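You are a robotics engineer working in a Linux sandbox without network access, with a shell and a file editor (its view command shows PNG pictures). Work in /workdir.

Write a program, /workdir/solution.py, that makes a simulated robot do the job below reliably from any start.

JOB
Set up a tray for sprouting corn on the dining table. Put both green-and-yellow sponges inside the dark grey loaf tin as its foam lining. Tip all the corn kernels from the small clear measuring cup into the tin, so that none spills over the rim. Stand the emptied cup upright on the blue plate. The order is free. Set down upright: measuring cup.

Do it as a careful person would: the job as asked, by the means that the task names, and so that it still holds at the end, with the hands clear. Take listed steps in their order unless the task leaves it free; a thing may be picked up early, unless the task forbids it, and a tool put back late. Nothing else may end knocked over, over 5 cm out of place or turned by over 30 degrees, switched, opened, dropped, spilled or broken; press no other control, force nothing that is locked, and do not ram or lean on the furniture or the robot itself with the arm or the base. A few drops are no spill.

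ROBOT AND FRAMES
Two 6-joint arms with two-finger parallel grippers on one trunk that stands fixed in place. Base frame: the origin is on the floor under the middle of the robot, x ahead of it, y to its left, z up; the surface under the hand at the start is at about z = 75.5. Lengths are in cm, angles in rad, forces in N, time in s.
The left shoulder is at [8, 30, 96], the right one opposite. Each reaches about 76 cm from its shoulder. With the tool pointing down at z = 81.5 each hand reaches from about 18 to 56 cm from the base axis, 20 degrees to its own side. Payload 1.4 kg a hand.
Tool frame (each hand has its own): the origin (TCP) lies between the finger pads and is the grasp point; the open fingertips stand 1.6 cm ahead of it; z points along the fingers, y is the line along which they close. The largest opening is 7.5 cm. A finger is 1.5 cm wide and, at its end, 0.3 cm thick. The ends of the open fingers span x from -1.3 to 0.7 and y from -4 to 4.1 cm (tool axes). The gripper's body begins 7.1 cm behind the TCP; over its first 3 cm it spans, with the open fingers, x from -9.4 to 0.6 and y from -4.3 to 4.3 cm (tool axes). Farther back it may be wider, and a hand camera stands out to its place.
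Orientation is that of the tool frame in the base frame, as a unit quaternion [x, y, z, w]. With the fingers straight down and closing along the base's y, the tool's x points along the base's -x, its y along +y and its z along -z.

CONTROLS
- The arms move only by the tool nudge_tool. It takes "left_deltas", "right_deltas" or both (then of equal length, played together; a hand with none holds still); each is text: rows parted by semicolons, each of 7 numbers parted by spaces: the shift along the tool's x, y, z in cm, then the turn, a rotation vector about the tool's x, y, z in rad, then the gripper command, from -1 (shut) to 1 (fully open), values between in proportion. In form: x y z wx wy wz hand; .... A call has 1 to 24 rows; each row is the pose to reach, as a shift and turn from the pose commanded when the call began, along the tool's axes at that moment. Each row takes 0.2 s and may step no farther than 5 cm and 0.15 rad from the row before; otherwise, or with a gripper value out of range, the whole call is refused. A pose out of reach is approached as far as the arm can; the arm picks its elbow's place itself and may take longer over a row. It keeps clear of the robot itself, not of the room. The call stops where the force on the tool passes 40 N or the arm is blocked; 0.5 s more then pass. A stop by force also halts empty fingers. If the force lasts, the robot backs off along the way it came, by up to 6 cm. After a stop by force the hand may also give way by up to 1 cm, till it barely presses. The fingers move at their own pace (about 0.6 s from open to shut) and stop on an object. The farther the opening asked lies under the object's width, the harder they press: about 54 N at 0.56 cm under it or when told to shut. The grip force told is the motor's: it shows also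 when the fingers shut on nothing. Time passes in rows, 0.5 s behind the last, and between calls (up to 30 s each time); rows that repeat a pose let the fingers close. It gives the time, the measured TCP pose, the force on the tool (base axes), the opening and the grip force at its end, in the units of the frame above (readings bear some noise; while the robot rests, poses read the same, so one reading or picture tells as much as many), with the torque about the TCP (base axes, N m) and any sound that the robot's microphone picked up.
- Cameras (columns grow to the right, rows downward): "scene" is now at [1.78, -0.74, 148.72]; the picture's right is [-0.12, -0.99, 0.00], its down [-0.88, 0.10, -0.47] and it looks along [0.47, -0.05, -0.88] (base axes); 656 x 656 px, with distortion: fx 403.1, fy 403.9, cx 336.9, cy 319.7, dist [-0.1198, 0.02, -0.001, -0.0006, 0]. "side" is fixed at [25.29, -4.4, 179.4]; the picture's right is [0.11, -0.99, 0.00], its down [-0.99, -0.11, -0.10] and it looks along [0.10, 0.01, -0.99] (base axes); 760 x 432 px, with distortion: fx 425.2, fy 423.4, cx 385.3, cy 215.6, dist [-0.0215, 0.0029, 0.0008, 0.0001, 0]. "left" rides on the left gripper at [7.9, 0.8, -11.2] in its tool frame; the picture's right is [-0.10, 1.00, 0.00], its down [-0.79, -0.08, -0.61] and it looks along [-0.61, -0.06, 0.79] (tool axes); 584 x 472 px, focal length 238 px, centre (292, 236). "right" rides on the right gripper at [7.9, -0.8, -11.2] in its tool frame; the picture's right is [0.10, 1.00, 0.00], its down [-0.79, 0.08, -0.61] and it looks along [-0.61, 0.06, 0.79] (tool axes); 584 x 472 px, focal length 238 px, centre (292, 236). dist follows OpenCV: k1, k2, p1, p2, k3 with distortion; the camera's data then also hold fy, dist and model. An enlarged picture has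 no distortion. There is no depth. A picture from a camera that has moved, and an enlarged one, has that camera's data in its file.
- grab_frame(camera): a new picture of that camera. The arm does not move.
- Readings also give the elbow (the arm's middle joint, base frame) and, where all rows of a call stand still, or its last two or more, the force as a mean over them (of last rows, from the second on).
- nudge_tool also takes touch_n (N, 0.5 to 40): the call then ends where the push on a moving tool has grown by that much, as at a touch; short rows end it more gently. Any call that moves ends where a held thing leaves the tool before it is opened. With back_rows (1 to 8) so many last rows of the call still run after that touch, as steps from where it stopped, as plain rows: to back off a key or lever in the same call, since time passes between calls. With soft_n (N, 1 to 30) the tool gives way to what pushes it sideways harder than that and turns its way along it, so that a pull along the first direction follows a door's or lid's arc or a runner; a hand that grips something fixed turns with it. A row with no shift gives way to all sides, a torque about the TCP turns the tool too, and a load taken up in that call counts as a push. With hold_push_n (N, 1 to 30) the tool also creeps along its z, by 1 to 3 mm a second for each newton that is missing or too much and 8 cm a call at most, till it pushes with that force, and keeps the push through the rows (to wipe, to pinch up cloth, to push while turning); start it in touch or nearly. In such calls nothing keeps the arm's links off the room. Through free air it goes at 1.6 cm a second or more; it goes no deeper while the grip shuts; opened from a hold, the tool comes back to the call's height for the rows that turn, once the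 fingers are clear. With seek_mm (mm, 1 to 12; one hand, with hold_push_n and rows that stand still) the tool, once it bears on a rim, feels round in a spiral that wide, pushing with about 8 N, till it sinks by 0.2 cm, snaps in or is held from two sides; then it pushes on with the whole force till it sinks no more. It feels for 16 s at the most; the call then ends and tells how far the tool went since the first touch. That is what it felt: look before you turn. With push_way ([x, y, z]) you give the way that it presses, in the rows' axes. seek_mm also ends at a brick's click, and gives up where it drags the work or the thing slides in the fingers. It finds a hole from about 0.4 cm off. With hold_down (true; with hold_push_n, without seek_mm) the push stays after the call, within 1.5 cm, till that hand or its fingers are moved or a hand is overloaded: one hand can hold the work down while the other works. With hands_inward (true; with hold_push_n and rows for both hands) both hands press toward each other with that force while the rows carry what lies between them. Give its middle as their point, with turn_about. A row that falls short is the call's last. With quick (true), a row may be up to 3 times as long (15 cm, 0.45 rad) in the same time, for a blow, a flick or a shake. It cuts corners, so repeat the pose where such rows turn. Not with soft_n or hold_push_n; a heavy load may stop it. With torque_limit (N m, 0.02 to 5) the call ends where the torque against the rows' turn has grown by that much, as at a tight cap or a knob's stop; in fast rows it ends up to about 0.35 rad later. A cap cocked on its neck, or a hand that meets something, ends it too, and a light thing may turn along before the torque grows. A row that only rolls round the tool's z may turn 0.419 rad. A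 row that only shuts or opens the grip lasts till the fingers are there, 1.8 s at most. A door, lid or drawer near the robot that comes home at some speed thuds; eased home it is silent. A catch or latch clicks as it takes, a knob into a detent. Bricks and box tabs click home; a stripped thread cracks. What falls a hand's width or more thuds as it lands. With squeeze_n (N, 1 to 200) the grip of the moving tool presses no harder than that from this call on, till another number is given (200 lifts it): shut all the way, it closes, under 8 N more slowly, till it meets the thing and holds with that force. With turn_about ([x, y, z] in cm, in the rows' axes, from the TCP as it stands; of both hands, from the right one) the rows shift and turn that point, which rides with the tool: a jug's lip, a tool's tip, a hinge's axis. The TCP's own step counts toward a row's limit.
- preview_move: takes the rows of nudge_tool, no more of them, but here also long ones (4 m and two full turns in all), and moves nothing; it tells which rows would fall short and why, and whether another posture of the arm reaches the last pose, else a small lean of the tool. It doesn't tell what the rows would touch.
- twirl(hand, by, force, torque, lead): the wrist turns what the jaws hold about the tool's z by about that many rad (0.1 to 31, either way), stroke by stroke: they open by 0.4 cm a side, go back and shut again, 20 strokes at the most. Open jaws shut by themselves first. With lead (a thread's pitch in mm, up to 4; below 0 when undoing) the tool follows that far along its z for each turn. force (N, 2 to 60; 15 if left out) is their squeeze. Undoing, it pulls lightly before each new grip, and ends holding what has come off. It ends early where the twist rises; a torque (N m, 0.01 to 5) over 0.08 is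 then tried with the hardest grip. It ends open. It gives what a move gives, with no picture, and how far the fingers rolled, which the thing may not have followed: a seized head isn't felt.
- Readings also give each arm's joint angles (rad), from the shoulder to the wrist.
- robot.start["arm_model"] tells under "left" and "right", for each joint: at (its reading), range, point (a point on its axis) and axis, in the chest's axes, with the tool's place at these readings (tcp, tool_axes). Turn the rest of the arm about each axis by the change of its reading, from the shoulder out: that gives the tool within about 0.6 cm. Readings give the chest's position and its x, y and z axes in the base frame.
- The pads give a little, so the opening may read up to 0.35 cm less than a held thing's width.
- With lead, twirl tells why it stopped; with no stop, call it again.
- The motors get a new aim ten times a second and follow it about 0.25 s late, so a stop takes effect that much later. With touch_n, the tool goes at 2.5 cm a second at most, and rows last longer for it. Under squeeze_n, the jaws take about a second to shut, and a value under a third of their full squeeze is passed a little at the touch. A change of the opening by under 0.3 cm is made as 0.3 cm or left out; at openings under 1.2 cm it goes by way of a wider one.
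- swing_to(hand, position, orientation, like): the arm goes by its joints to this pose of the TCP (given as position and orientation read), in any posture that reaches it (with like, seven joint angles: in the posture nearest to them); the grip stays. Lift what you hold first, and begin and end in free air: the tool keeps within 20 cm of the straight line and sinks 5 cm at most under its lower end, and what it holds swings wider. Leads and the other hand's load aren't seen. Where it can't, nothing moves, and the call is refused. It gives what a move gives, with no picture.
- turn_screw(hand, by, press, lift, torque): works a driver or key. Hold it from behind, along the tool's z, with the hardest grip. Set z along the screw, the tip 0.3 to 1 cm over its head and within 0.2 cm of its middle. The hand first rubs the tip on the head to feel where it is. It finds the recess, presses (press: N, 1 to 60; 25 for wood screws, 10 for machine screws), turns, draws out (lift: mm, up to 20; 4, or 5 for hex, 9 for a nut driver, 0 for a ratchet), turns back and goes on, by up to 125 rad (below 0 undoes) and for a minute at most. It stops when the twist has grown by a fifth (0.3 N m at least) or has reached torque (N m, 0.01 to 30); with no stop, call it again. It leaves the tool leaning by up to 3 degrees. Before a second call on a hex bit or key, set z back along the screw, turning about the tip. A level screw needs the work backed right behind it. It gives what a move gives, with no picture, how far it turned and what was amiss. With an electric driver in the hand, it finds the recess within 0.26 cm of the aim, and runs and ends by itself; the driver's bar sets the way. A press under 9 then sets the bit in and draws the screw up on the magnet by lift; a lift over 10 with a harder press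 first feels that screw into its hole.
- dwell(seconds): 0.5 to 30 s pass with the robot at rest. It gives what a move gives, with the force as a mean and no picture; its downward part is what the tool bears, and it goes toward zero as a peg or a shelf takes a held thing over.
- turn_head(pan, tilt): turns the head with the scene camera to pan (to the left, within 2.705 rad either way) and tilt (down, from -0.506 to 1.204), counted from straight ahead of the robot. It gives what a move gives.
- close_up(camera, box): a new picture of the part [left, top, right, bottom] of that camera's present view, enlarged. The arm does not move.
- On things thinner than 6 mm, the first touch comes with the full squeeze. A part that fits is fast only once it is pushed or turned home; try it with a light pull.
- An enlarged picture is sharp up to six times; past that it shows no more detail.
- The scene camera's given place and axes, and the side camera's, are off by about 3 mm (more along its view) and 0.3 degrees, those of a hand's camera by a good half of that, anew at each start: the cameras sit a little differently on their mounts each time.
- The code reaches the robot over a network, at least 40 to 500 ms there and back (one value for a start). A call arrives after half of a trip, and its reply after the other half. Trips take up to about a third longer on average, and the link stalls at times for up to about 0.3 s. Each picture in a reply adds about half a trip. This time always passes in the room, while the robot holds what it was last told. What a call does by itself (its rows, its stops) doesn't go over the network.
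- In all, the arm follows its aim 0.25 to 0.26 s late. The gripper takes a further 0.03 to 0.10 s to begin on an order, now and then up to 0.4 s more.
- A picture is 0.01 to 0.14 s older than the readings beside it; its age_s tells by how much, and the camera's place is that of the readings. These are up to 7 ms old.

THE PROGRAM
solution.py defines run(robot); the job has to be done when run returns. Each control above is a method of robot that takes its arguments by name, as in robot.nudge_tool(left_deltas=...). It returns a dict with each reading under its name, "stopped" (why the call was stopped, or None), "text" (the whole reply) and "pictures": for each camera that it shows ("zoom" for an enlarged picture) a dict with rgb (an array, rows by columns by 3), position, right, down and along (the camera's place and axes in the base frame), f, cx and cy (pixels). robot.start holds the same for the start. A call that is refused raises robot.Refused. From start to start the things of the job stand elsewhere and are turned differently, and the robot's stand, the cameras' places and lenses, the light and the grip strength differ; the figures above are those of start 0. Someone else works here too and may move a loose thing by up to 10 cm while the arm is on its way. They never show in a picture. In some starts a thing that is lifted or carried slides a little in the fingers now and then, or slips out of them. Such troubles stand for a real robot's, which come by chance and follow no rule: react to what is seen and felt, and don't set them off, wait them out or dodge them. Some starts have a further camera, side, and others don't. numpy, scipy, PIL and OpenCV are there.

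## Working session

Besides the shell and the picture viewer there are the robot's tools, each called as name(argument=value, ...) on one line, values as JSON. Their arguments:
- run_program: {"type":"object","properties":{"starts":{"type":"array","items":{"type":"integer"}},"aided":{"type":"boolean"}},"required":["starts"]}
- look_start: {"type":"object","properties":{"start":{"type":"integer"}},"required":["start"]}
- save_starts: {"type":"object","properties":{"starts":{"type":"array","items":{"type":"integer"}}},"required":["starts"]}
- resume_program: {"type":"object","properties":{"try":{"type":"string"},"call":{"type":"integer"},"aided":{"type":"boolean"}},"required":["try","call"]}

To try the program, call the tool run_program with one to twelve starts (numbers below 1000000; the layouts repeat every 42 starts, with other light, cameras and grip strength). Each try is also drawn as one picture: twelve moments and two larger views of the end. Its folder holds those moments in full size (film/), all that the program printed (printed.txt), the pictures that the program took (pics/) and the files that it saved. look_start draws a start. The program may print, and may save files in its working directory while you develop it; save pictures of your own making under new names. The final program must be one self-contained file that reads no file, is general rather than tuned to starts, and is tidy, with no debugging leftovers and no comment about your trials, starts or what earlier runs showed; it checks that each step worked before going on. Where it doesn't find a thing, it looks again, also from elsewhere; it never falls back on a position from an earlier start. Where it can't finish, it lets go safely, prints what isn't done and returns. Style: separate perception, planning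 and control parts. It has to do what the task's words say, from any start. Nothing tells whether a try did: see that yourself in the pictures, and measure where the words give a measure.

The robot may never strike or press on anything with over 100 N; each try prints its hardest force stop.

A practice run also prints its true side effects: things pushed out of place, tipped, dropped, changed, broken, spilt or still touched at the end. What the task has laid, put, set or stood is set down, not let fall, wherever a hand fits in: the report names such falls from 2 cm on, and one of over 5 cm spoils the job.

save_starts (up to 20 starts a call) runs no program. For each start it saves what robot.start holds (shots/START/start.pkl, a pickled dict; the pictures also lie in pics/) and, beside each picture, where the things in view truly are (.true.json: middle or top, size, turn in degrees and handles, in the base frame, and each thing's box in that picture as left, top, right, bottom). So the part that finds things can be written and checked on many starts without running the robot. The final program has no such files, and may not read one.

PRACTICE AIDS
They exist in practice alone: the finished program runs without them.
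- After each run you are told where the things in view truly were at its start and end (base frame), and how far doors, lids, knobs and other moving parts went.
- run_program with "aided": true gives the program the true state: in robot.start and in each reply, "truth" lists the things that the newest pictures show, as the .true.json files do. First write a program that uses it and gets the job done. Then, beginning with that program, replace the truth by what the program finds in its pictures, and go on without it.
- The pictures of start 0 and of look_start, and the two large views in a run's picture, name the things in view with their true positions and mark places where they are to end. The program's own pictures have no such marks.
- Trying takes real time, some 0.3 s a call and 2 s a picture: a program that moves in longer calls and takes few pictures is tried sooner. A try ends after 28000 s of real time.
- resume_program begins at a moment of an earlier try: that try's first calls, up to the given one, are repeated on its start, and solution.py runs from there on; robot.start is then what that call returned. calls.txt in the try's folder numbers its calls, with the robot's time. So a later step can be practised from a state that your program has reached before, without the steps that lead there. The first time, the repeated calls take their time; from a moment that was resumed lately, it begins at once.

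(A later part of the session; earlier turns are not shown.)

View /tmp/a.png

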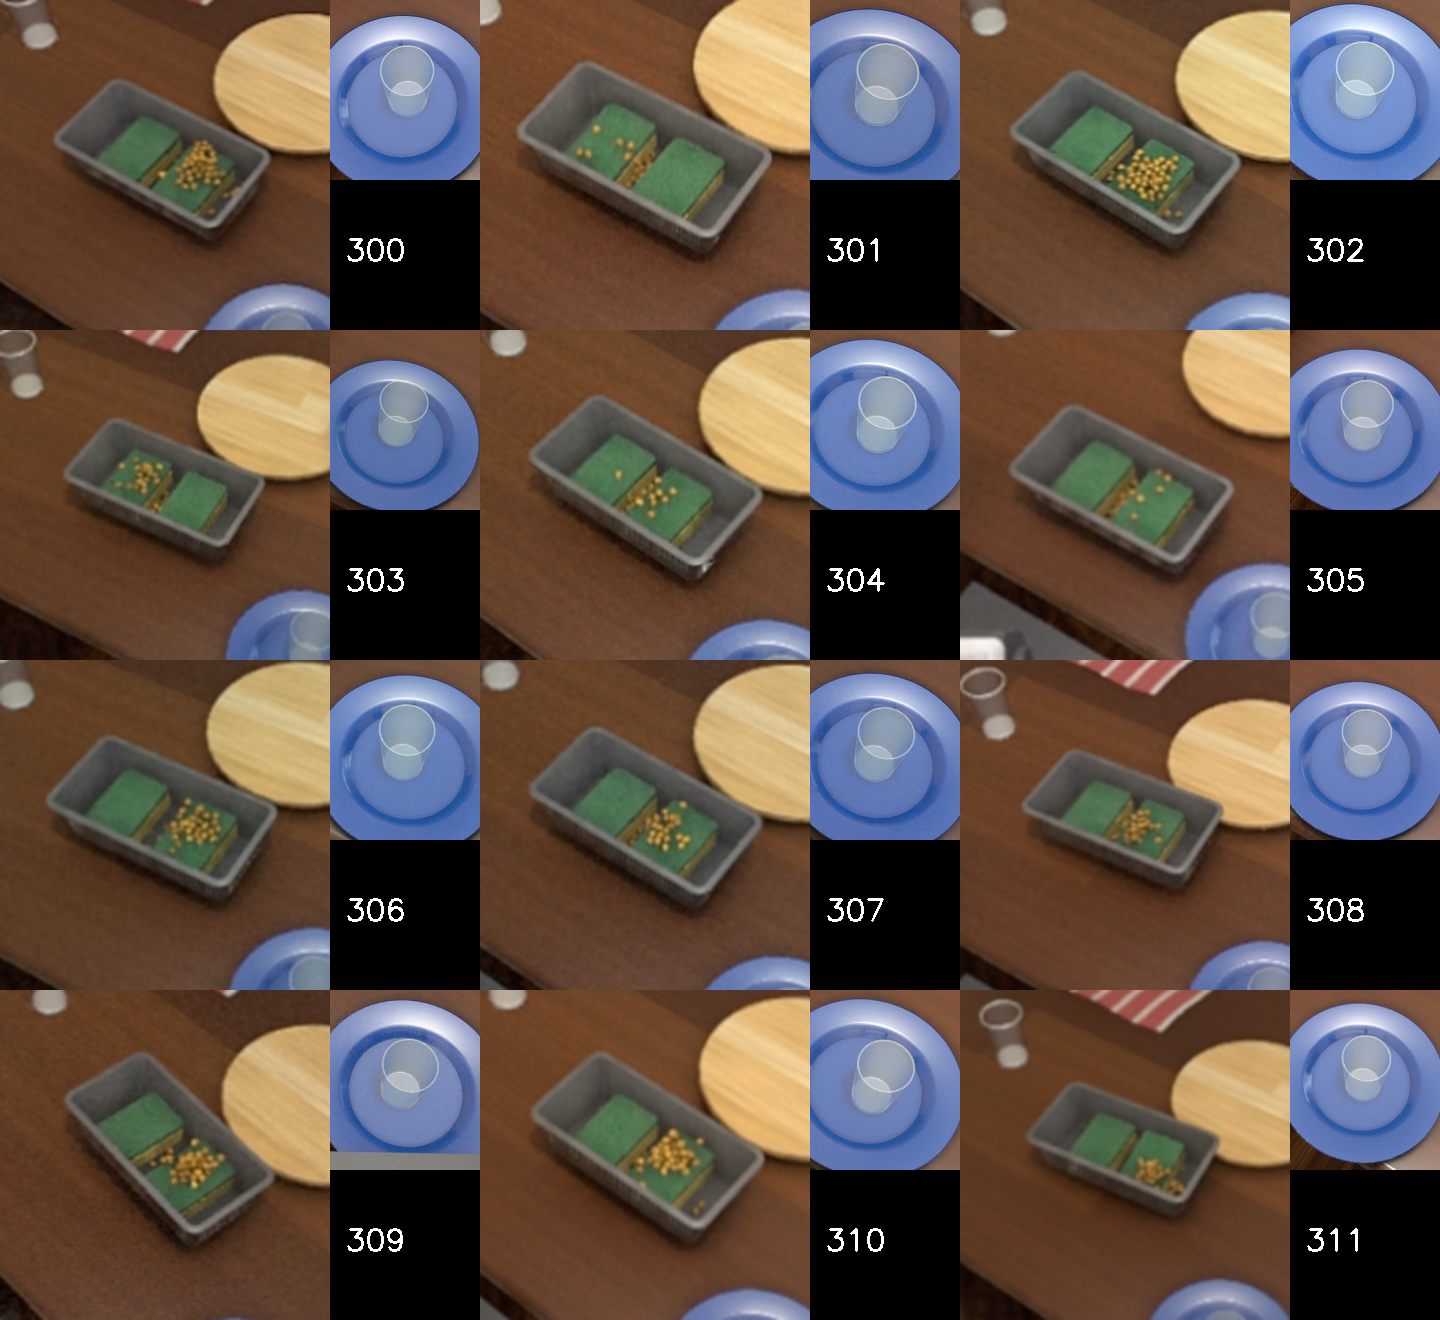

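run_program(starts=[312,313,314,315,316,317,318,319,320,321,322,323])

```text
start 312: the program ran to its end; ended at 283 s after 199 calls; force stops 0; side effects: none; picture: runs/051_start312/film.png
truly, at the start (base frame, cm): sponge middle [45.5, 5.7, 77.1]; loaf tin middle [66.7, -3.3, 79.0], turned -134.0 degrees; sponge middle [79.8, 16.8, 77.1]; measuring beaker middle [50.8, -23.0, 79.3], turned 12.0 degrees; side plate middle [29.1, -13.6, 76.6], turned 39.0 degrees; salt shaker middle [59.3, -32.0, 81.5], turned -135.0 degrees; pepper shaker middle [62.9, -35.6, 81.5], turned -135.0 degrees; serving turntable middle [68.6, -26.2, 77.7], turned to -0.0 degrees (shut 0.0, open 360.0)
truly, at the end (base frame, cm): sponge middle [62.9, -7.1, 78.1]; loaf tin middle [66.7, -3.3, 79.0], turned -134.0 degrees; sponge middle [68.9, -0.9, 78.1]; measuring beaker middle [28.8, -13.2, 79.8], turned 28.0 degrees; side plate middle [29.1, -13.6, 76.6], turned 39.0 degrees
truly, parts that move: serving turntable turns from 0 (shut) to 360 (open) degrees: -0 at the start, -0 to -0 on the way, -0 at the end

start 313: the program ran to its end; ended at 211 s after 145 calls; force stops 0; side effects: none; picture: runs/051_start313/film.png
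truly, at the start (base frame, cm): sponge middle [34.4, 29.6, 77.1]; loaf tin middle [49.0, 37.0, 79.0], turned -90.0 degrees; sponge middle [58.8, 57.7, 77.1]; measuring beaker middle [56.1, 19.7, 79.3], turned 97.0 degrees; side plate middle [35.8, 10.9, 76.6], turned -13.0 degrees; salt shaker middle [69.5, 19.3, 81.5], turned -90.0 degrees; serving turntable middle [72.0, 30.0, 77.7], turned to -0.0 degrees (shut 0.0, open 360.0); pepper shaker middle [74.7, 19.3, 81.5], turned -90.0 degrees
truly, at the end (base frame, cm): sponge middle [49.0, 41.7, 78.0]; loaf tin middle [49.0, 37.0, 79.0], turned -90.0 degrees; sponge middle [48.9, 33.1, 78.1]; measuring beaker middle [36.5, 10.7, 79.8], turned 60.0 degrees; side plate middle [35.8, 10.9, 76.6], turned -13.0 degrees
truly, parts that move: serving turntable turns from 0 (shut) to 360 (open) degrees: -0 at the start, -0 to -0 on the way, -0 at the end

start 314: the program ran to its end; ended at 252 s after 184 calls; force stops 0; side effects: none; picture: runs/051_start314/film.png
truly, at the start (base frame, cm): sponge middle [28.3, 37.2, 77.1]; loaf tin middle [44.0, 37.0, 79.0], turned -90.0 degrees; sponge middle [55.9, 61.3, 77.1]; measuring beaker middle [51.6, 18.3, 79.3], turned 73.0 degrees; side plate middle [32.7, 10.4, 76.6], turned 174.0 degrees; salt shaker middle [64.5, 19.3, 81.5], turned -90.0 degrees; serving turntable middle [67.0, 30.0, 77.7], turned to -0.0 degrees (shut 0.0, open 360.0); pepper shaker middle [69.7, 19.3, 81.5], turned -90.0 degrees; juice glass middle [55.0, 70.0, 80.0], turned -90.0 degrees
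truly, at the end (base frame, cm): sponge middle [44.0, 41.3, 78.1]; loaf tin middle [44.0, 37.0, 79.0], turned -90.0 degrees; sponge middle [44.0, 32.4, 78.0]; measuring beaker middle [33.3, 10.6, 79.8], turned 49.0 degrees; side plate middle [32.7, 10.4, 76.6], turned 174.0 degrees
truly, parts that move: serving turntable turns from 0 (shut) to 360 (open) degrees: -0 at the start, -0 to -0 on the way, -0 at the end

start 315: the program ran to its end; ended at 251 s after 166 calls; force stops 0; side effects: none; picture: runs/051_start315/film.png
truly, at the start (base frame, cm): sponge middle [41.8, -0.2, 77.1]; loaf tin middle [57.3, -4.9, 79.0], turned -135.0 degrees; sponge middle [73.5, 4.8, 77.1]; measuring beaker middle [51.2, -23.9, 79.3], turned 178.0 degrees; side plate middle [30.0, -12.3, 76.6], turned 142.0 degrees; salt shaker middle [59.3, -32.0, 81.5], turned -135.0 degrees; pepper shaker middle [62.9, -35.6, 81.5], turned -135.0 degrees; serving turntable middle [68.6, -26.2, 77.7], turned to -0.0 degrees (shut 0.0, open 360.0)
truly, at the end (base frame, cm): sponge middle [54.1, -8.3, 78.0]; loaf tin middle [57.4, -5.0, 79.0], turned -135.0 degrees; sponge middle [60.5, -1.9, 78.1]; measuring beaker middle [31.0, -12.4, 79.8], turned -162.0 degrees; side plate middle [30.0, -12.3, 76.6], turned 142.0 degrees
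truly, parts that move: serving turntable turns from 0 (shut) to 360 (open) degrees: -0 at the start, -0 to -0 on the way, -0 at the end

start 316: the program ran to its end; ended at 190 s after 144 calls; force stops 0; side effects: none; picture: runs/051_start316/film.png
truly, at the start (base frame, cm): sponge middle [35.2, 39.9, 77.1]; loaf tin middle [53.7, 38.4, 79.0], turned -94.0 degrees; sponge middle [57.9, 58.2, 77.1]; measuring beaker middle [58.3, 19.0, 79.3], turned -142.0 degrees; side plate middle [37.0, 11.0, 76.6], turned -90.0 degrees; salt shaker middle [69.5, 19.3, 81.5], turned -90.0 degrees; serving turntable middle [72.0, 30.0, 77.7], turned to -0.0 degrees (shut 0.0, open 360.0); pepper shaker middle [74.7, 19.3, 81.5], turned -90.0 degrees
truly, at the end (base frame, cm): sponge middle [54.0, 42.6, 78.0]; loaf tin middle [53.7, 38.4, 79.0], turned -94.0 degrees; sponge middle [53.3, 33.3, 78.0]; measuring beaker middle [36.9, 10.2, 79.8], turned 113.0 degrees; side plate middle [37.0, 11.0, 76.6], turned -90.0 degrees
truly, parts that move: serving turntable turns from 0 (shut) to 360 (open) degrees: -0 at the start, -0 to -0 on the way, -0 at the end

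start 317: the program ran to its end; ended at 221 s after 146 calls; force stops 0; side effects: none; picture: runs/051_start317/film.png
truly, at the start (base frame, cm): sponge middle [49.1, 8.3, 77.1]; loaf tin middle [57.3, -4.9, 79.0], turned -135.0 degrees; sponge middle [75.6, 11.9, 77.1]; measuring beaker middle [48.4, -21.3, 79.3], turned -82.0 degrees; side plate middle [29.6, -15.1, 76.6], turned 54.0 degrees; salt shaker middle [59.3, -32.0, 81.5], turned -135.0 degrees; pepper shaker middle [62.9, -35.6, 81.5], turned -135.0 degrees; serving turntable middle [68.6, -26.2, 77.7], turned to -0.0 degrees (shut 0.0, open 360.0)
truly, at the end (base frame, cm): sponge middle [54.4, -7.8, 78.1]; loaf tin middle [57.3, -5.0, 79.0], turned -135.0 degrees; sponge middle [60.9, -1.4, 78.1]; measuring beaker middle [29.1, -15.3, 79.8], turned -93.0 degrees; side plate middle [29.6, -15.1, 76.6], turned 54.0 degrees
truly, parts that move: serving turntable turns from 0 (shut) to 360 (open) degrees: -0 at the start, -0 to -0 on the way, -0 at the end

start 318: the program ran to its end; ended at 259 s after 187 calls; force stops 0; side effects: none; picture: runs/051_start318/film.png
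truly, at the start (base frame, cm): sponge middle [60.2, -8.9, 77.1]; loaf tin middle [57.0, -24.0, 79.0], turned -180.0 degrees; sponge middle [79.1, -32.9, 77.1]; measuring beaker middle [38.9, -31.6, 79.3], turned 127.0 degrees; side plate middle [30.6, -10.2, 76.6], turned 174.0 degrees; salt shaker middle [39.3, -44.5, 81.5], turned 180.0 degrees; pepper shaker middle [39.3, -49.7, 81.5], turned 180.0 degrees; serving turntable middle [50.0, -47.0, 77.7], turned to -0.0 degrees (shut 0.0, open 360.0)
truly, at the end (base frame, cm): sponge middle [61.5, -24.0, 78.0]; loaf tin middle [57.0, -24.0, 79.0], turned -180.0 degrees; sponge middle [53.8, -24.1, 78.1]; measuring beaker middle [30.1, -10.7, 79.8], turned 137.0 degrees; side plate middle [30.6, -10.2, 76.6], turned 174.0 degrees
truly, parts that move: serving turntable turns from 0 (shut) to 360 (open) degrees: -0 at the start, -0 to -0 on the way, -0 at the end

start 319: the program ran to its end; ended at 322 s after 197 calls; force stops 0; side effects: none; picture: runs/051_start319/film.png
truly, at the start (base frame, cm): sponge middle [58.3, -6.2, 77.1]; loaf tin middle [57.0, -24.0, 79.0], turned -180.0 degrees; sponge middle [76.1, -36.6, 77.1]; measuring beaker middle [39.0, -33.8, 79.3], turned -32.0 degrees; side plate middle [31.0, -12.0, 76.6], turned -180.0 degrees; salt shaker middle [39.3, -44.5, 81.5], turned 180.0 degrees; pepper shaker middle [39.3, -49.7, 81.5], turned 180.0 degrees; serving turntable middle [50.0, -47.0, 77.7], turned to -0.0 degrees (shut 0.0, open 360.0)
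truly, at the end (base frame, cm): sponge middle [51.6, -24.0, 78.0]; loaf tin middle [57.0, -24.0, 79.0], turned -180.0 degrees; sponge middle [61.0, -23.9, 77.5]; measuring beaker middle [30.9, -12.1, 79.8], turned -23.0 degrees; side plate middle [31.0, -12.0, 76.6], turned -180.0 degrees
truly, parts that move: serving turntable turns from 0 (shut) to 360 (open) degrees: -0 at the start, -0 to -0 on the way, -0 at the end

start 320: the program ran to its end; ended at 229 s after 146 calls; force stops 0; side effects: none; picture: runs/051_start320/film.png
truly, at the start (base frame, cm): sponge middle [40.0, 9.7, 77.1]; loaf tin middle [63.0, 2.1, 79.0], turned -141.0 degrees; sponge middle [74.2, 18.9, 77.1]; measuring beaker middle [46.6, -20.7, 79.3], turned 7.0 degrees; side plate middle [26.6, -9.5, 76.6], turned 136.0 degrees; salt shaker middle [55.7, -28.5, 81.5], turned -135.0 degrees; pepper shaker middle [59.4, -32.1, 81.5], turned -135.0 degrees; serving turntable middle [65.1, -22.6, 77.7], turned to -0.0 degrees (shut 0.0, open 360.0)
truly, at the end (base frame, cm): sponge middle [59.6, -0.8, 78.1]; loaf tin middle [63.0, 2.1, 79.0], turned -141.0 degrees; sponge middle [66.7, 5.2, 78.1]; measuring beaker middle [26.4, -9.2, 79.8], turned 59.0 degrees; side plate middle [26.6, -9.5, 76.6], turned 136.0 degrees
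truly, parts that move: serving turntable turns from 0 (shut) to 360 (open) degrees: -0 at the start, -0 to -0 on the way, -0 at the end

start 321: the program ran to its end; ended at 291 s after 178 calls; force stops 0; side effects: none; picture: runs/051_start321/film.png
truly, at the start (base frame, cm): sponge middle [51.9, 6.5, 77.1]; loaf tin middle [57.3, -7.8, 79.0], turned 44.0 degrees; sponge middle [76.3, 15.6, 77.1]; measuring beaker middle [51.4, -26.9, 79.3], turned -132.0 degrees; side plate middle [31.1, -14.8, 76.6], turned 136.0 degrees; salt shaker middle [59.3, -32.0, 81.5], turned -135.0 degrees; pepper shaker middle [62.9, -35.6, 81.5], turned -135.0 degrees; serving turntable middle [68.6, -26.2, 77.7], turned to -0.0 degrees (shut 0.0, open 360.0)
truly, at the end (base frame, cm): sponge middle [54.0, -11.1, 78.1]; loaf tin middle [57.4, -7.9, 79.0], turned 44.0 degrees; sponge middle [60.6, -4.7, 78.1]; measuring beaker middle [32.0, -15.0, 79.8], turned -119.0 degrees; side plate middle [31.2, -14.8, 76.6], turned 136.0 degrees
truly, parts that move: serving turntable turns from 0 (shut) to 360 (open) degrees: -0 at the start, -0 to -0 on the way, -0 at the end
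Setback: the fingers did not get round a sponge.

start 322: the program ran to its end; ended at 284 s after 171 calls; force stops 3, the hardest at 40 N; side effects: none; picture: runs/051_start322/film.png
truly, at the start (base frame, cm): sponge middle [42.5, 5.2, 77.1]; loaf tin middle [57.3, -4.9, 79.0], turned -135.0 degrees; sponge middle [73.8, 5.5, 77.1]; measuring beaker middle [45.7, -20.0, 79.3], turned 75.0 degrees; side plate middle [30.4, -14.8, 76.6], turned -135.0 degrees; salt shaker middle [59.3, -32.0, 81.5], turned -135.0 degrees; pepper shaker middle [62.9, -35.6, 81.5], turned -135.0 degrees; serving turntable middle [68.6, -26.2, 77.7], turned to -0.0 degrees (shut 0.0, open 360.0)
truly, at the end (base frame, cm): sponge middle [54.3, -7.9, 78.1]; loaf tin middle [57.3, -5.0, 79.0], turned -135.0 degrees; sponge middle [61.1, -1.3, 78.1]; measuring beaker middle [29.6, -14.7, 79.8], turned 81.0 degrees; side plate middle [30.4, -14.8, 76.6], turned -135.0 degrees
truly, parts that move: serving turntable turns from 0 (shut) to 360 (open) degrees: -0 at the start, -0 to -0 on the way, -0 at the end
Setback: a sponge is not where it was.
Setback: the left arm was stopped: stopped in row 5 (left hand): the force on the tool passed its limit at 40 N (the readings are from after the stop); the commanded pose is now the measured one.

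start 323: the program ran to its end; ended at 182 s after 128 calls; force stops 0; side effects: none; picture: runs/051_start323/film.png
truly, at the start (base frame, cm): sponge middle [32.2, 26.6, 77.1]; loaf tin middle [51.3, 38.8, 79.0], turned -82.0 degrees; sponge middle [50.1, 59.4, 77.1]; measuring beaker middle [56.1, 18.9, 79.3], turned 54.0 degrees; side plate middle [38.0, 10.5, 76.6], turned -85.0 degrees; salt shaker middle [69.5, 19.3, 81.5], turned -90.0 degrees; serving turntable middle [72.0, 30.0, 77.7], turned to -0.0 degrees (shut 0.0, open 360.0); pepper shaker middle [74.7, 19.3, 81.5], turned -90.0 degrees
truly, at the end (base frame, cm): sponge middle [50.7, 43.1, 78.1]; loaf tin middle [51.3, 38.8, 79.0], turned -82.0 degrees; sponge middle [51.9, 34.6, 78.1]; measuring beaker middle [38.1, 10.4, 79.8], turned 43.0 degrees; side plate middle [38.0, 10.5, 76.6], turned -85.0 degrees
truly, parts that move: serving turntable turns from 0 (shut) to 360 (open) degrees: -0 at the start, -0 to -0 on the way, -0 at the end
```

```bash
cd /workdir/dev; python3 endm.py 051
```

```text
(no output)
```

View /tmp/a.png

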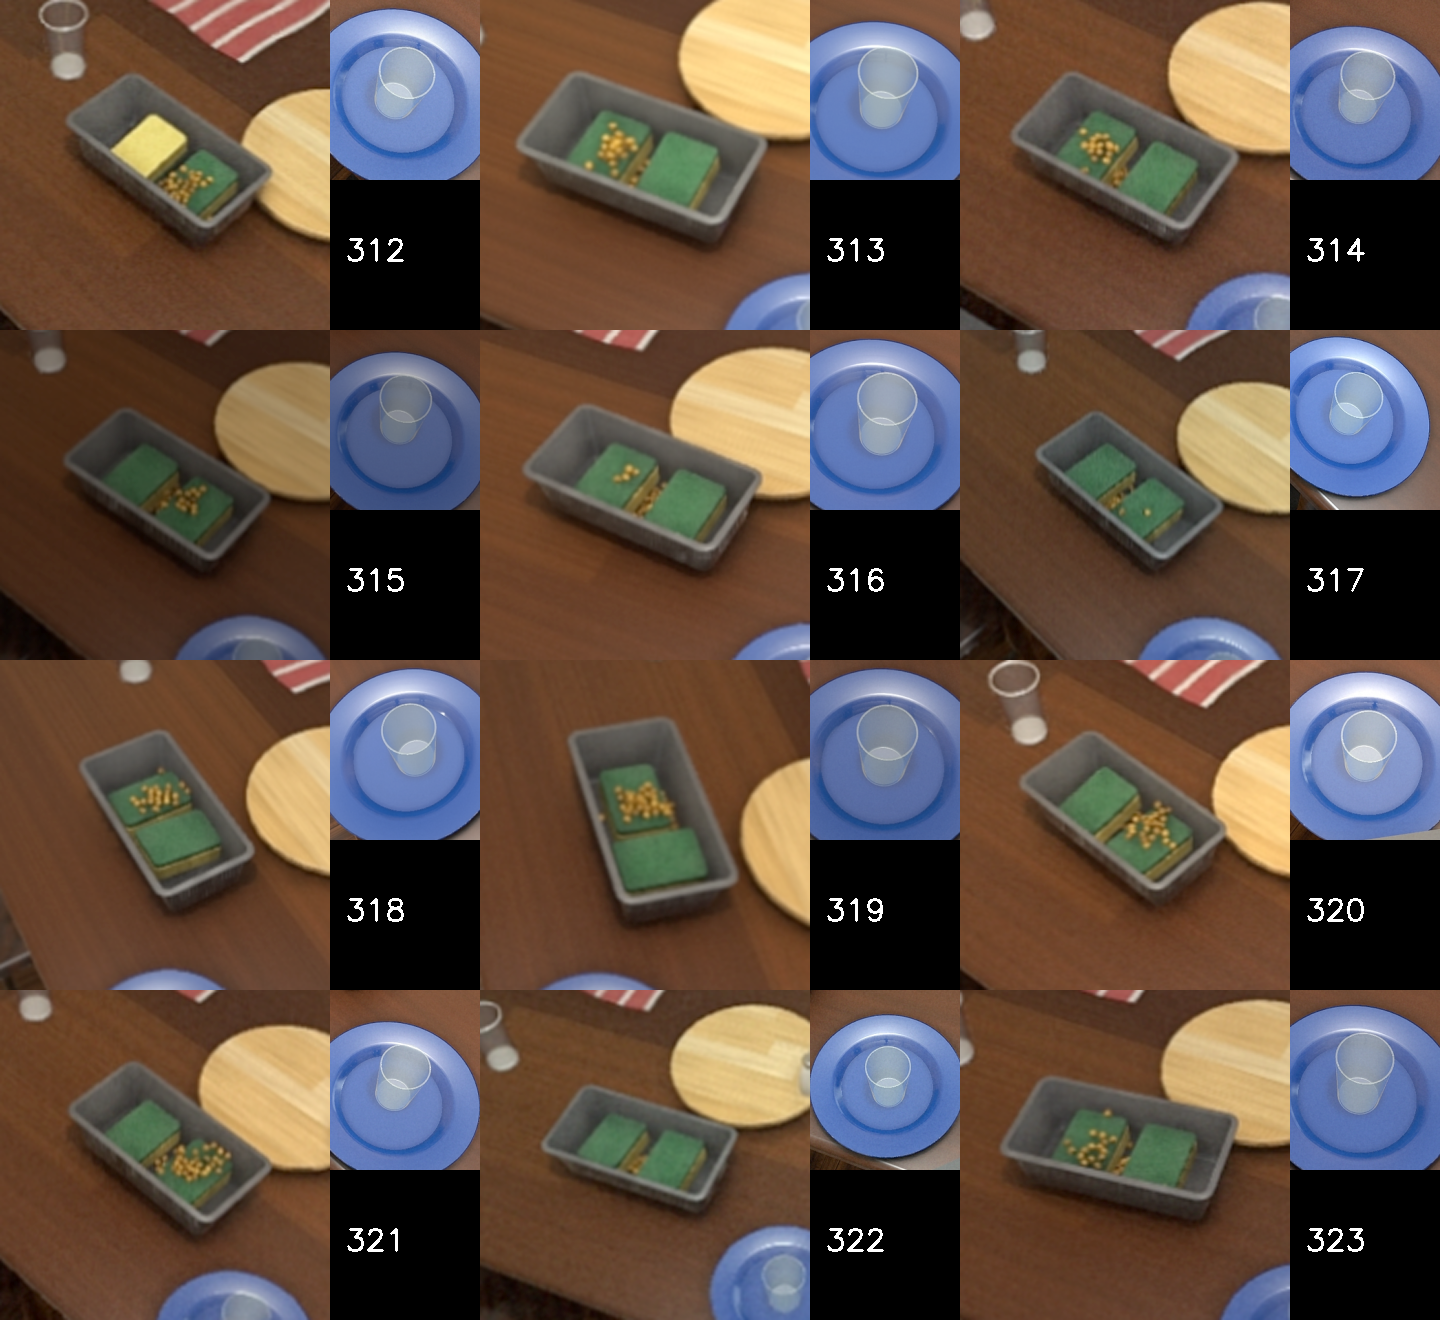

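run_program(starts=[324,325,326,327,328,329,330,331,332,333,334,335])

```text
start 324: the program ran to its end; ended at 161 s after 127 calls; force stops 0; side effects: none; picture: runs/052_start324/film.png
truly, at the start (base frame, cm): sponge middle [31.8, 39.2, 77.1]; loaf tin middle [51.3, 38.4, 79.0], turned -93.0 degrees; sponge middle [47.8, 64.5, 77.1]; measuring beaker middle [51.7, 20.3, 79.3], turned 21.0 degrees; side plate middle [35.7, 9.7, 76.6], turned 178.0 degrees; salt shaker middle [69.5, 19.3, 81.5], turned -90.0 degrees; serving turntable middle [72.0, 30.0, 77.7], turned to -0.0 degrees (shut 0.0, open 360.0); pepper shaker middle [74.7, 19.3, 81.5], turned -90.0 degrees
truly, at the end (base frame, cm): sponge middle [51.5, 43.0, 77.9]; loaf tin middle [51.3, 38.4, 79.0], turned -93.0 degrees; sponge middle [51.1, 33.9, 78.1]; measuring beaker middle [36.3, 9.9, 79.8], turned 22.0 degrees; side plate middle [35.7, 9.7, 76.6], turned 178.0 degrees
truly, parts that move: serving turntable turns from 0 (shut) to 360 (open) degrees: -0 at the start, -0 to -0 on the way, -0 at the end

start 325: the program ran to its end; ended at 262 s after 179 calls; force stops 0; side effects: none; picture: runs/052_start325/film.png
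truly, at the start (base frame, cm): sponge middle [27.7, 28.7, 77.1]; loaf tin middle [46.4, 35.2, 79.0], turned -80.0 degrees; sponge middle [57.2, 58.7, 77.1]; measuring beaker middle [51.9, 17.2, 79.3], turned 88.0 degrees; side plate middle [32.0, 11.0, 76.6], turned -90.0 degrees; salt shaker middle [64.5, 19.3, 81.5], turned -90.0 degrees; serving turntable middle [67.0, 30.0, 77.7], turned to -0.0 degrees (shut 0.0, open 360.0); pepper shaker middle [69.7, 19.3, 81.5], turned -90.0 degrees; juice glass middle [55.0, 70.0, 80.0], turned -90.0 degrees
truly, at the end (base frame, cm): sponge middle [45.6, 39.6, 78.0]; loaf tin middle [46.4, 35.2, 79.0], turned -80.0 degrees; sponge middle [47.3, 30.4, 77.9]; measuring beaker middle [34.0, 11.5, 79.8], turned 71.0 degrees; side plate middle [32.0, 11.0, 76.6], turned -90.0 degrees
truly, parts that move: serving turntable turns from 0 (shut) to 360 (open) degrees: -0 at the start, -0 to -0 on the way, -0 at the end

start 326: the program ran to its end; ended at 181 s after 124 calls; force stops 0; side effects: none; picture: runs/052_start326/film.png
truly, at the start (base frame, cm): sponge middle [33.5, 31.4, 77.1]; loaf tin middle [49.0, 37.0, 79.0], turned -90.0 degrees; sponge middle [53.2, 58.9, 77.1]; measuring beaker middle [56.6, 18.2, 79.3], turned -74.0 degrees; side plate middle [35.5, 12.1, 76.6], turned -10.0 degrees; salt shaker middle [69.5, 19.3, 81.5], turned -90.0 degrees; serving turntable middle [72.0, 30.0, 77.7], turned to -0.0 degrees (shut 0.0, open 360.0); pepper shaker middle [74.7, 19.3, 81.5], turned -90.0 degrees
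truly, at the end (base frame, cm): sponge middle [49.0, 41.5, 78.0]; loaf tin middle [49.0, 37.0, 79.0], turned -90.0 degrees; sponge middle [49.0, 32.6, 78.1]; measuring beaker middle [34.2, 12.5, 79.8], turned -107.0 degrees; side plate middle [35.5, 12.1, 76.6], turned -10.0 degrees
truly, parts that move: serving turntable turns from 0 (shut) to 360 (open) degrees: -0 at the start, -0 to -0 on the way, -0 at the end

start 327: the program ran to its end; ended at 368 s after 200 calls; force stops 0; side effects: none; picture: runs/052_start327/film.png
truly, at the start (base frame, cm): sponge middle [49.1, 8.7, 77.1]; loaf tin middle [56.4, -5.4, 79.0], turned -137.0 degrees; sponge middle [74.7, 7.5, 77.1]; measuring beaker middle [44.7, -18.5, 79.3], turned 51.0 degrees; side plate middle [26.9, -11.3, 76.6], turned -135.0 degrees; salt shaker middle [55.7, -28.5, 81.5], turned -135.0 degrees; pepper shaker middle [59.4, -32.1, 81.5], turned -135.0 degrees; serving turntable middle [65.1, -22.6, 77.7], turned to -0.0 degrees (shut 0.0, open 360.0)
truly, at the end (base frame, cm): sponge middle [53.2, -8.2, 78.1]; loaf tin middle [56.3, -5.2, 79.0], turned -136.0 degrees; sponge middle [59.4, -2.2, 78.0]; measuring beaker middle [27.2, -11.5, 79.8], turned 62.0 degrees; side plate middle [26.9, -11.3, 76.6], turned -135.0 degrees
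truly, parts that move: serving turntable turns from 0 (shut) to 360 (open) degrees: -0 at the start, -0 to -0 on the way, -0 at the end

start 328: the program ran to its end; ended at 254 s after 184 calls; force stops 0; side effects: sponge was let fall 2 cm into its place; picture: runs/052_start328/film.png
truly, at the start (base frame, cm): sponge middle [52.1, -10.6, 77.1]; loaf tin middle [57.0, -24.0, 79.0], turned -180.0 degrees; sponge middle [77.8, -35.9, 77.1]; measuring beaker middle [37.3, -32.4, 79.3], turned -85.0 degrees; side plate middle [32.7, -13.0, 76.6], turned 91.0 degrees; salt shaker middle [39.3, -44.5, 81.5], turned 180.0 degrees; pepper shaker middle [39.3, -49.7, 81.5], turned 180.0 degrees; serving turntable middle [50.0, -47.0, 77.7], turned to -0.0 degrees (shut 0.0, open 360.0)
truly, at the end (base frame, cm): sponge middle [52.2, -24.0, 78.1]; loaf tin middle [57.0, -24.0, 79.0], turned -180.0 degrees; sponge middle [62.6, -24.2, 77.5]; measuring beaker middle [32.9, -12.7, 79.8], turned -59.0 degrees; side plate middle [32.7, -13.0, 76.6], turned 91.0 degrees
truly, parts that move: serving turntable turns from 0 (shut) to 360 (open) degrees: -0 at the start, -0 to 1.9 on the way, 1.9 at the end

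start 329: the program ran to its end; ended at 188 s after 140 calls; force stops 0; side effects: none; picture: runs/052_start329/film.png
truly, at the start (base frame, cm): sponge middle [30.8, 41.2, 77.1]; loaf tin middle [46.3, 44.0, 79.0], turned -78.0 degrees; sponge middle [45.5, 67.9, 77.1]; measuring beaker middle [49.5, 19.6, 79.3], turned -65.0 degrees; side plate middle [31.8, 9.9, 76.6], turned -7.0 degrees; salt shaker middle [64.5, 19.3, 81.5], turned -90.0 degrees; serving turntable middle [67.0, 30.0, 77.7], turned to -0.0 degrees (shut 0.0, open 360.0); pepper shaker middle [69.7, 19.3, 81.5], turned -90.0 degrees; juice glass middle [55.0, 70.0, 80.0], turned -90.0 degrees
truly, at the end (base frame, cm): sponge middle [45.4, 48.5, 78.1]; loaf tin middle [46.3, 44.0, 79.0], turned -79.0 degrees; sponge middle [47.2, 39.5, 78.1]; measuring beaker middle [31.9, 9.9, 79.8], turned -100.0 degrees; side plate middle [31.8, 9.9, 76.6], turned -7.0 degrees
truly, parts that move: serving turntable turns from 0 (shut) to 360 (open) degrees: -0 at the start, -0 to -0 on the way, -0 at the end

start 330: the program ran to its end; ended at 213 s after 147 calls; force stops 0; side effects: sponge was let fall 2 cm into its place; picture: runs/052_start330/film.png
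truly, at the start (base frame, cm): sponge middle [51.8, -6.9, 77.1]; loaf tin middle [57.0, -24.0, 79.0], turned -180.0 degrees; sponge middle [70.1, -37.9, 77.1]; measuring beaker middle [39.1, -31.8, 79.3], turned -2.0 degrees; side plate middle [29.4, -11.3, 76.6], turned -177.0 degrees; salt shaker middle [39.3, -44.5, 81.5], turned 180.0 degrees; pepper shaker middle [39.3, -49.7, 81.5], turned 180.0 degrees; serving turntable middle [50.0, -47.0, 77.7], turned to -0.0 degrees (shut 0.0, open 360.0)
truly, at the end (base frame, cm): sponge middle [52.2, -24.0, 78.1]; loaf tin middle [57.0, -24.0, 79.0], turned -180.0 degrees; sponge middle [61.1, -23.8, 77.5]; measuring beaker middle [29.3, -10.9, 79.8], turned 50.0 degrees; side plate middle [29.4, -11.3, 76.6], turned -177.0 degrees
truly, parts that move: serving turntable turns from 0 (shut) to 360 (open) degrees: -0 at the start, -0 to -0 on the way, -0 at the end

start 331: the program ran to its end; ended at 153 s after 124 calls; force stops 0; side effects: none; picture: runs/052_start331/film.png
truly, at the start (base frame, cm): sponge middle [26.2, 27.8, 77.1]; loaf tin middle [45.4, 37.9, 79.0], turned -90.0 degrees; sponge middle [52.2, 58.0, 77.1]; measuring beaker middle [49.1, 19.7, 79.3], turned 46.0 degrees; side plate middle [32.0, 11.0, 76.6], turned -90.0 degrees; salt shaker middle [64.5, 19.3, 81.5], turned -90.0 degrees; serving turntable middle [67.0, 30.0, 77.7], turned to -0.0 degrees (shut 0.0, open 360.0); pepper shaker middle [69.7, 19.3, 81.5], turned -90.0 degrees; juice glass middle [55.0, 70.0, 80.0], turned -90.0 degrees
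truly, at the end (base frame, cm): sponge middle [45.4, 42.7, 78.0]; loaf tin middle [45.4, 37.9, 79.0], turned -90.0 degrees; sponge middle [45.4, 34.4, 78.1]; measuring beaker middle [33.3, 11.1, 79.8], turned 53.0 degrees; side plate middle [32.0, 11.0, 76.6], turned -90.0 degrees
truly, parts that move: serving turntable turns from 0 (shut) to 360 (open) degrees: -0 at the start, -0 to -0 on the way, -0 at the end

start 332: the program ran to its end; ended at 268 s after 197 calls; force stops 0; side effects: none; picture: runs/052_start332/film.png
truly, at the start (base frame, cm): sponge middle [49.5, 10.0, 77.1]; loaf tin middle [57.3, -4.9, 79.0], turned -135.0 degrees; sponge middle [69.9, 8.6, 77.1]; measuring beaker middle [47.2, -20.5, 79.3], turned 110.0 degrees; side plate middle [28.4, -14.8, 76.6], turned 31.0 degrees; salt shaker middle [59.3, -32.0, 81.5], turned -135.0 degrees; pepper shaker middle [62.9, -35.6, 81.5], turned -135.0 degrees; serving turntable middle [68.6, -26.2, 77.7], turned to -0.0 degrees (shut 0.0, open 360.0)
truly, at the end (base frame, cm): sponge middle [54.2, 2.4, 78.1]; loaf tin middle [50.9, -1.1, 79.0], turned -134.0 degrees; sponge middle [48.2, -3.9, 78.1]; measuring beaker middle [27.8, -14.5, 79.8], turned 116.0 degrees; side plate middle [28.4, -14.8, 76.6], turned 31.0 degrees
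truly, parts that move: serving turntable turns from 0 (shut) to 360 (open) degrees: -0 at the start, -0 to -0 on the way, -0 at the end
Setback: a sponge is not where it was.

start 333: the program ran to its end; ended at 200 s after 142 calls; force stops 0; side effects: none; picture: runs/052_start333/film.png
truly, at the start (base frame, cm): sponge middle [32.5, 25.4, 77.1]; loaf tin middle [49.0, 37.0, 79.0], turned -90.0 degrees; sponge middle [59.9, 60.0, 77.1]; measuring beaker middle [54.9, 19.0, 79.3], turned 64.0 degrees; side plate middle [36.8, 9.3, 76.6], turned 178.0 degrees; salt shaker middle [69.5, 19.3, 81.5], turned -90.0 degrees; serving turntable middle [72.0, 30.0, 77.7], turned to -0.0 degrees (shut 0.0, open 360.0); pepper shaker middle [74.7, 19.3, 81.5], turned -90.0 degrees
truly, at the end (base frame, cm): sponge middle [49.0, 41.5, 78.0]; loaf tin middle [49.0, 37.0, 79.0], turned -90.0 degrees; sponge middle [49.0, 32.6, 78.1]; measuring beaker middle [37.1, 9.1, 79.8], turned 38.0 degrees; side plate middle [36.8, 9.3, 76.6], turned 178.0 degrees
truly, parts that move: serving turntable turns from 0 (shut) to 360 (open) degrees: -0 at the start, -0 to -0 on the way, -0 at the end

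start 334: the program ran to its end; ended at 293 s after 166 calls; force stops 0; side effects: none; picture: runs/052_start334/film.png
truly, at the start (base frame, cm): sponge middle [45.1, -1.8, 77.1]; loaf tin middle [60.8, -8.5, 79.0], turned -135.0 degrees; sponge middle [77.6, 3.6, 77.1]; measuring beaker middle [48.2, -21.1, 79.3], turned -19.0 degrees; side plate middle [31.8, -16.4, 76.6], turned 41.0 degrees; salt shaker middle [62.8, -35.5, 81.5], turned -135.0 degrees; pepper shaker middle [66.5, -39.1, 81.5], turned -135.0 degrees; serving turntable middle [72.1, -29.7, 77.7], turned to -0.0 degrees (shut 0.0, open 360.0)
truly, at the end (base frame, cm): sponge middle [57.8, -11.4, 78.0]; loaf tin middle [60.8, -8.5, 79.0], turned -135.0 degrees; sponge middle [64.1, -5.1, 78.0]; measuring beaker middle [31.2, -16.5, 79.8], turned -24.0 degrees; side plate middle [31.8, -16.4, 76.6], turned 41.0 degrees
truly, parts that move: serving turntable turns from 0 (shut) to 360 (open) degrees: -0 at the start, -0 to -0 on the way, -0 at the end

start 335: the program ran to its end; ended at 231 s after 145 calls; force stops 0; side effects: none; picture: runs/052_start335/film.png
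truly, at the start (base frame, cm): sponge middle [30.5, 28.6, 77.1]; loaf tin middle [47.9, 36.4, 79.0], turned 85.0 degrees; sponge middle [57.5, 57.4, 77.1]; measuring beaker middle [48.8, 18.8, 79.3], turned 73.0 degrees; side plate middle [32.0, 11.0, 76.6], turned -90.0 degrees; salt shaker middle [64.5, 19.3, 81.5], turned -90.0 degrees; serving turntable middle [67.0, 30.0, 77.7], turned to -0.0 degrees (shut 0.0, open 360.0); pepper shaker middle [69.7, 19.3, 81.5], turned -90.0 degrees; juice glass middle [55.0, 70.0, 80.0], turned -90.0 degrees
truly, at the end (base frame, cm): sponge middle [48.3, 40.9, 77.9]; loaf tin middle [47.9, 36.4, 79.0], turned 85.0 degrees; sponge middle [47.5, 32.3, 78.1]; measuring beaker middle [32.3, 11.0, 79.8], turned 82.0 degrees; side plate middle [32.0, 11.0, 76.6], turned -90.0 degrees
truly, parts that move: serving turntable turns from 0 (shut) to 360 (open) degrees: -0 at the start, -0 to -0 on the way, -0 at the end
```

```bash
cd /workdir/dev; python3 endm.py 052
```

```text
(no output)
```

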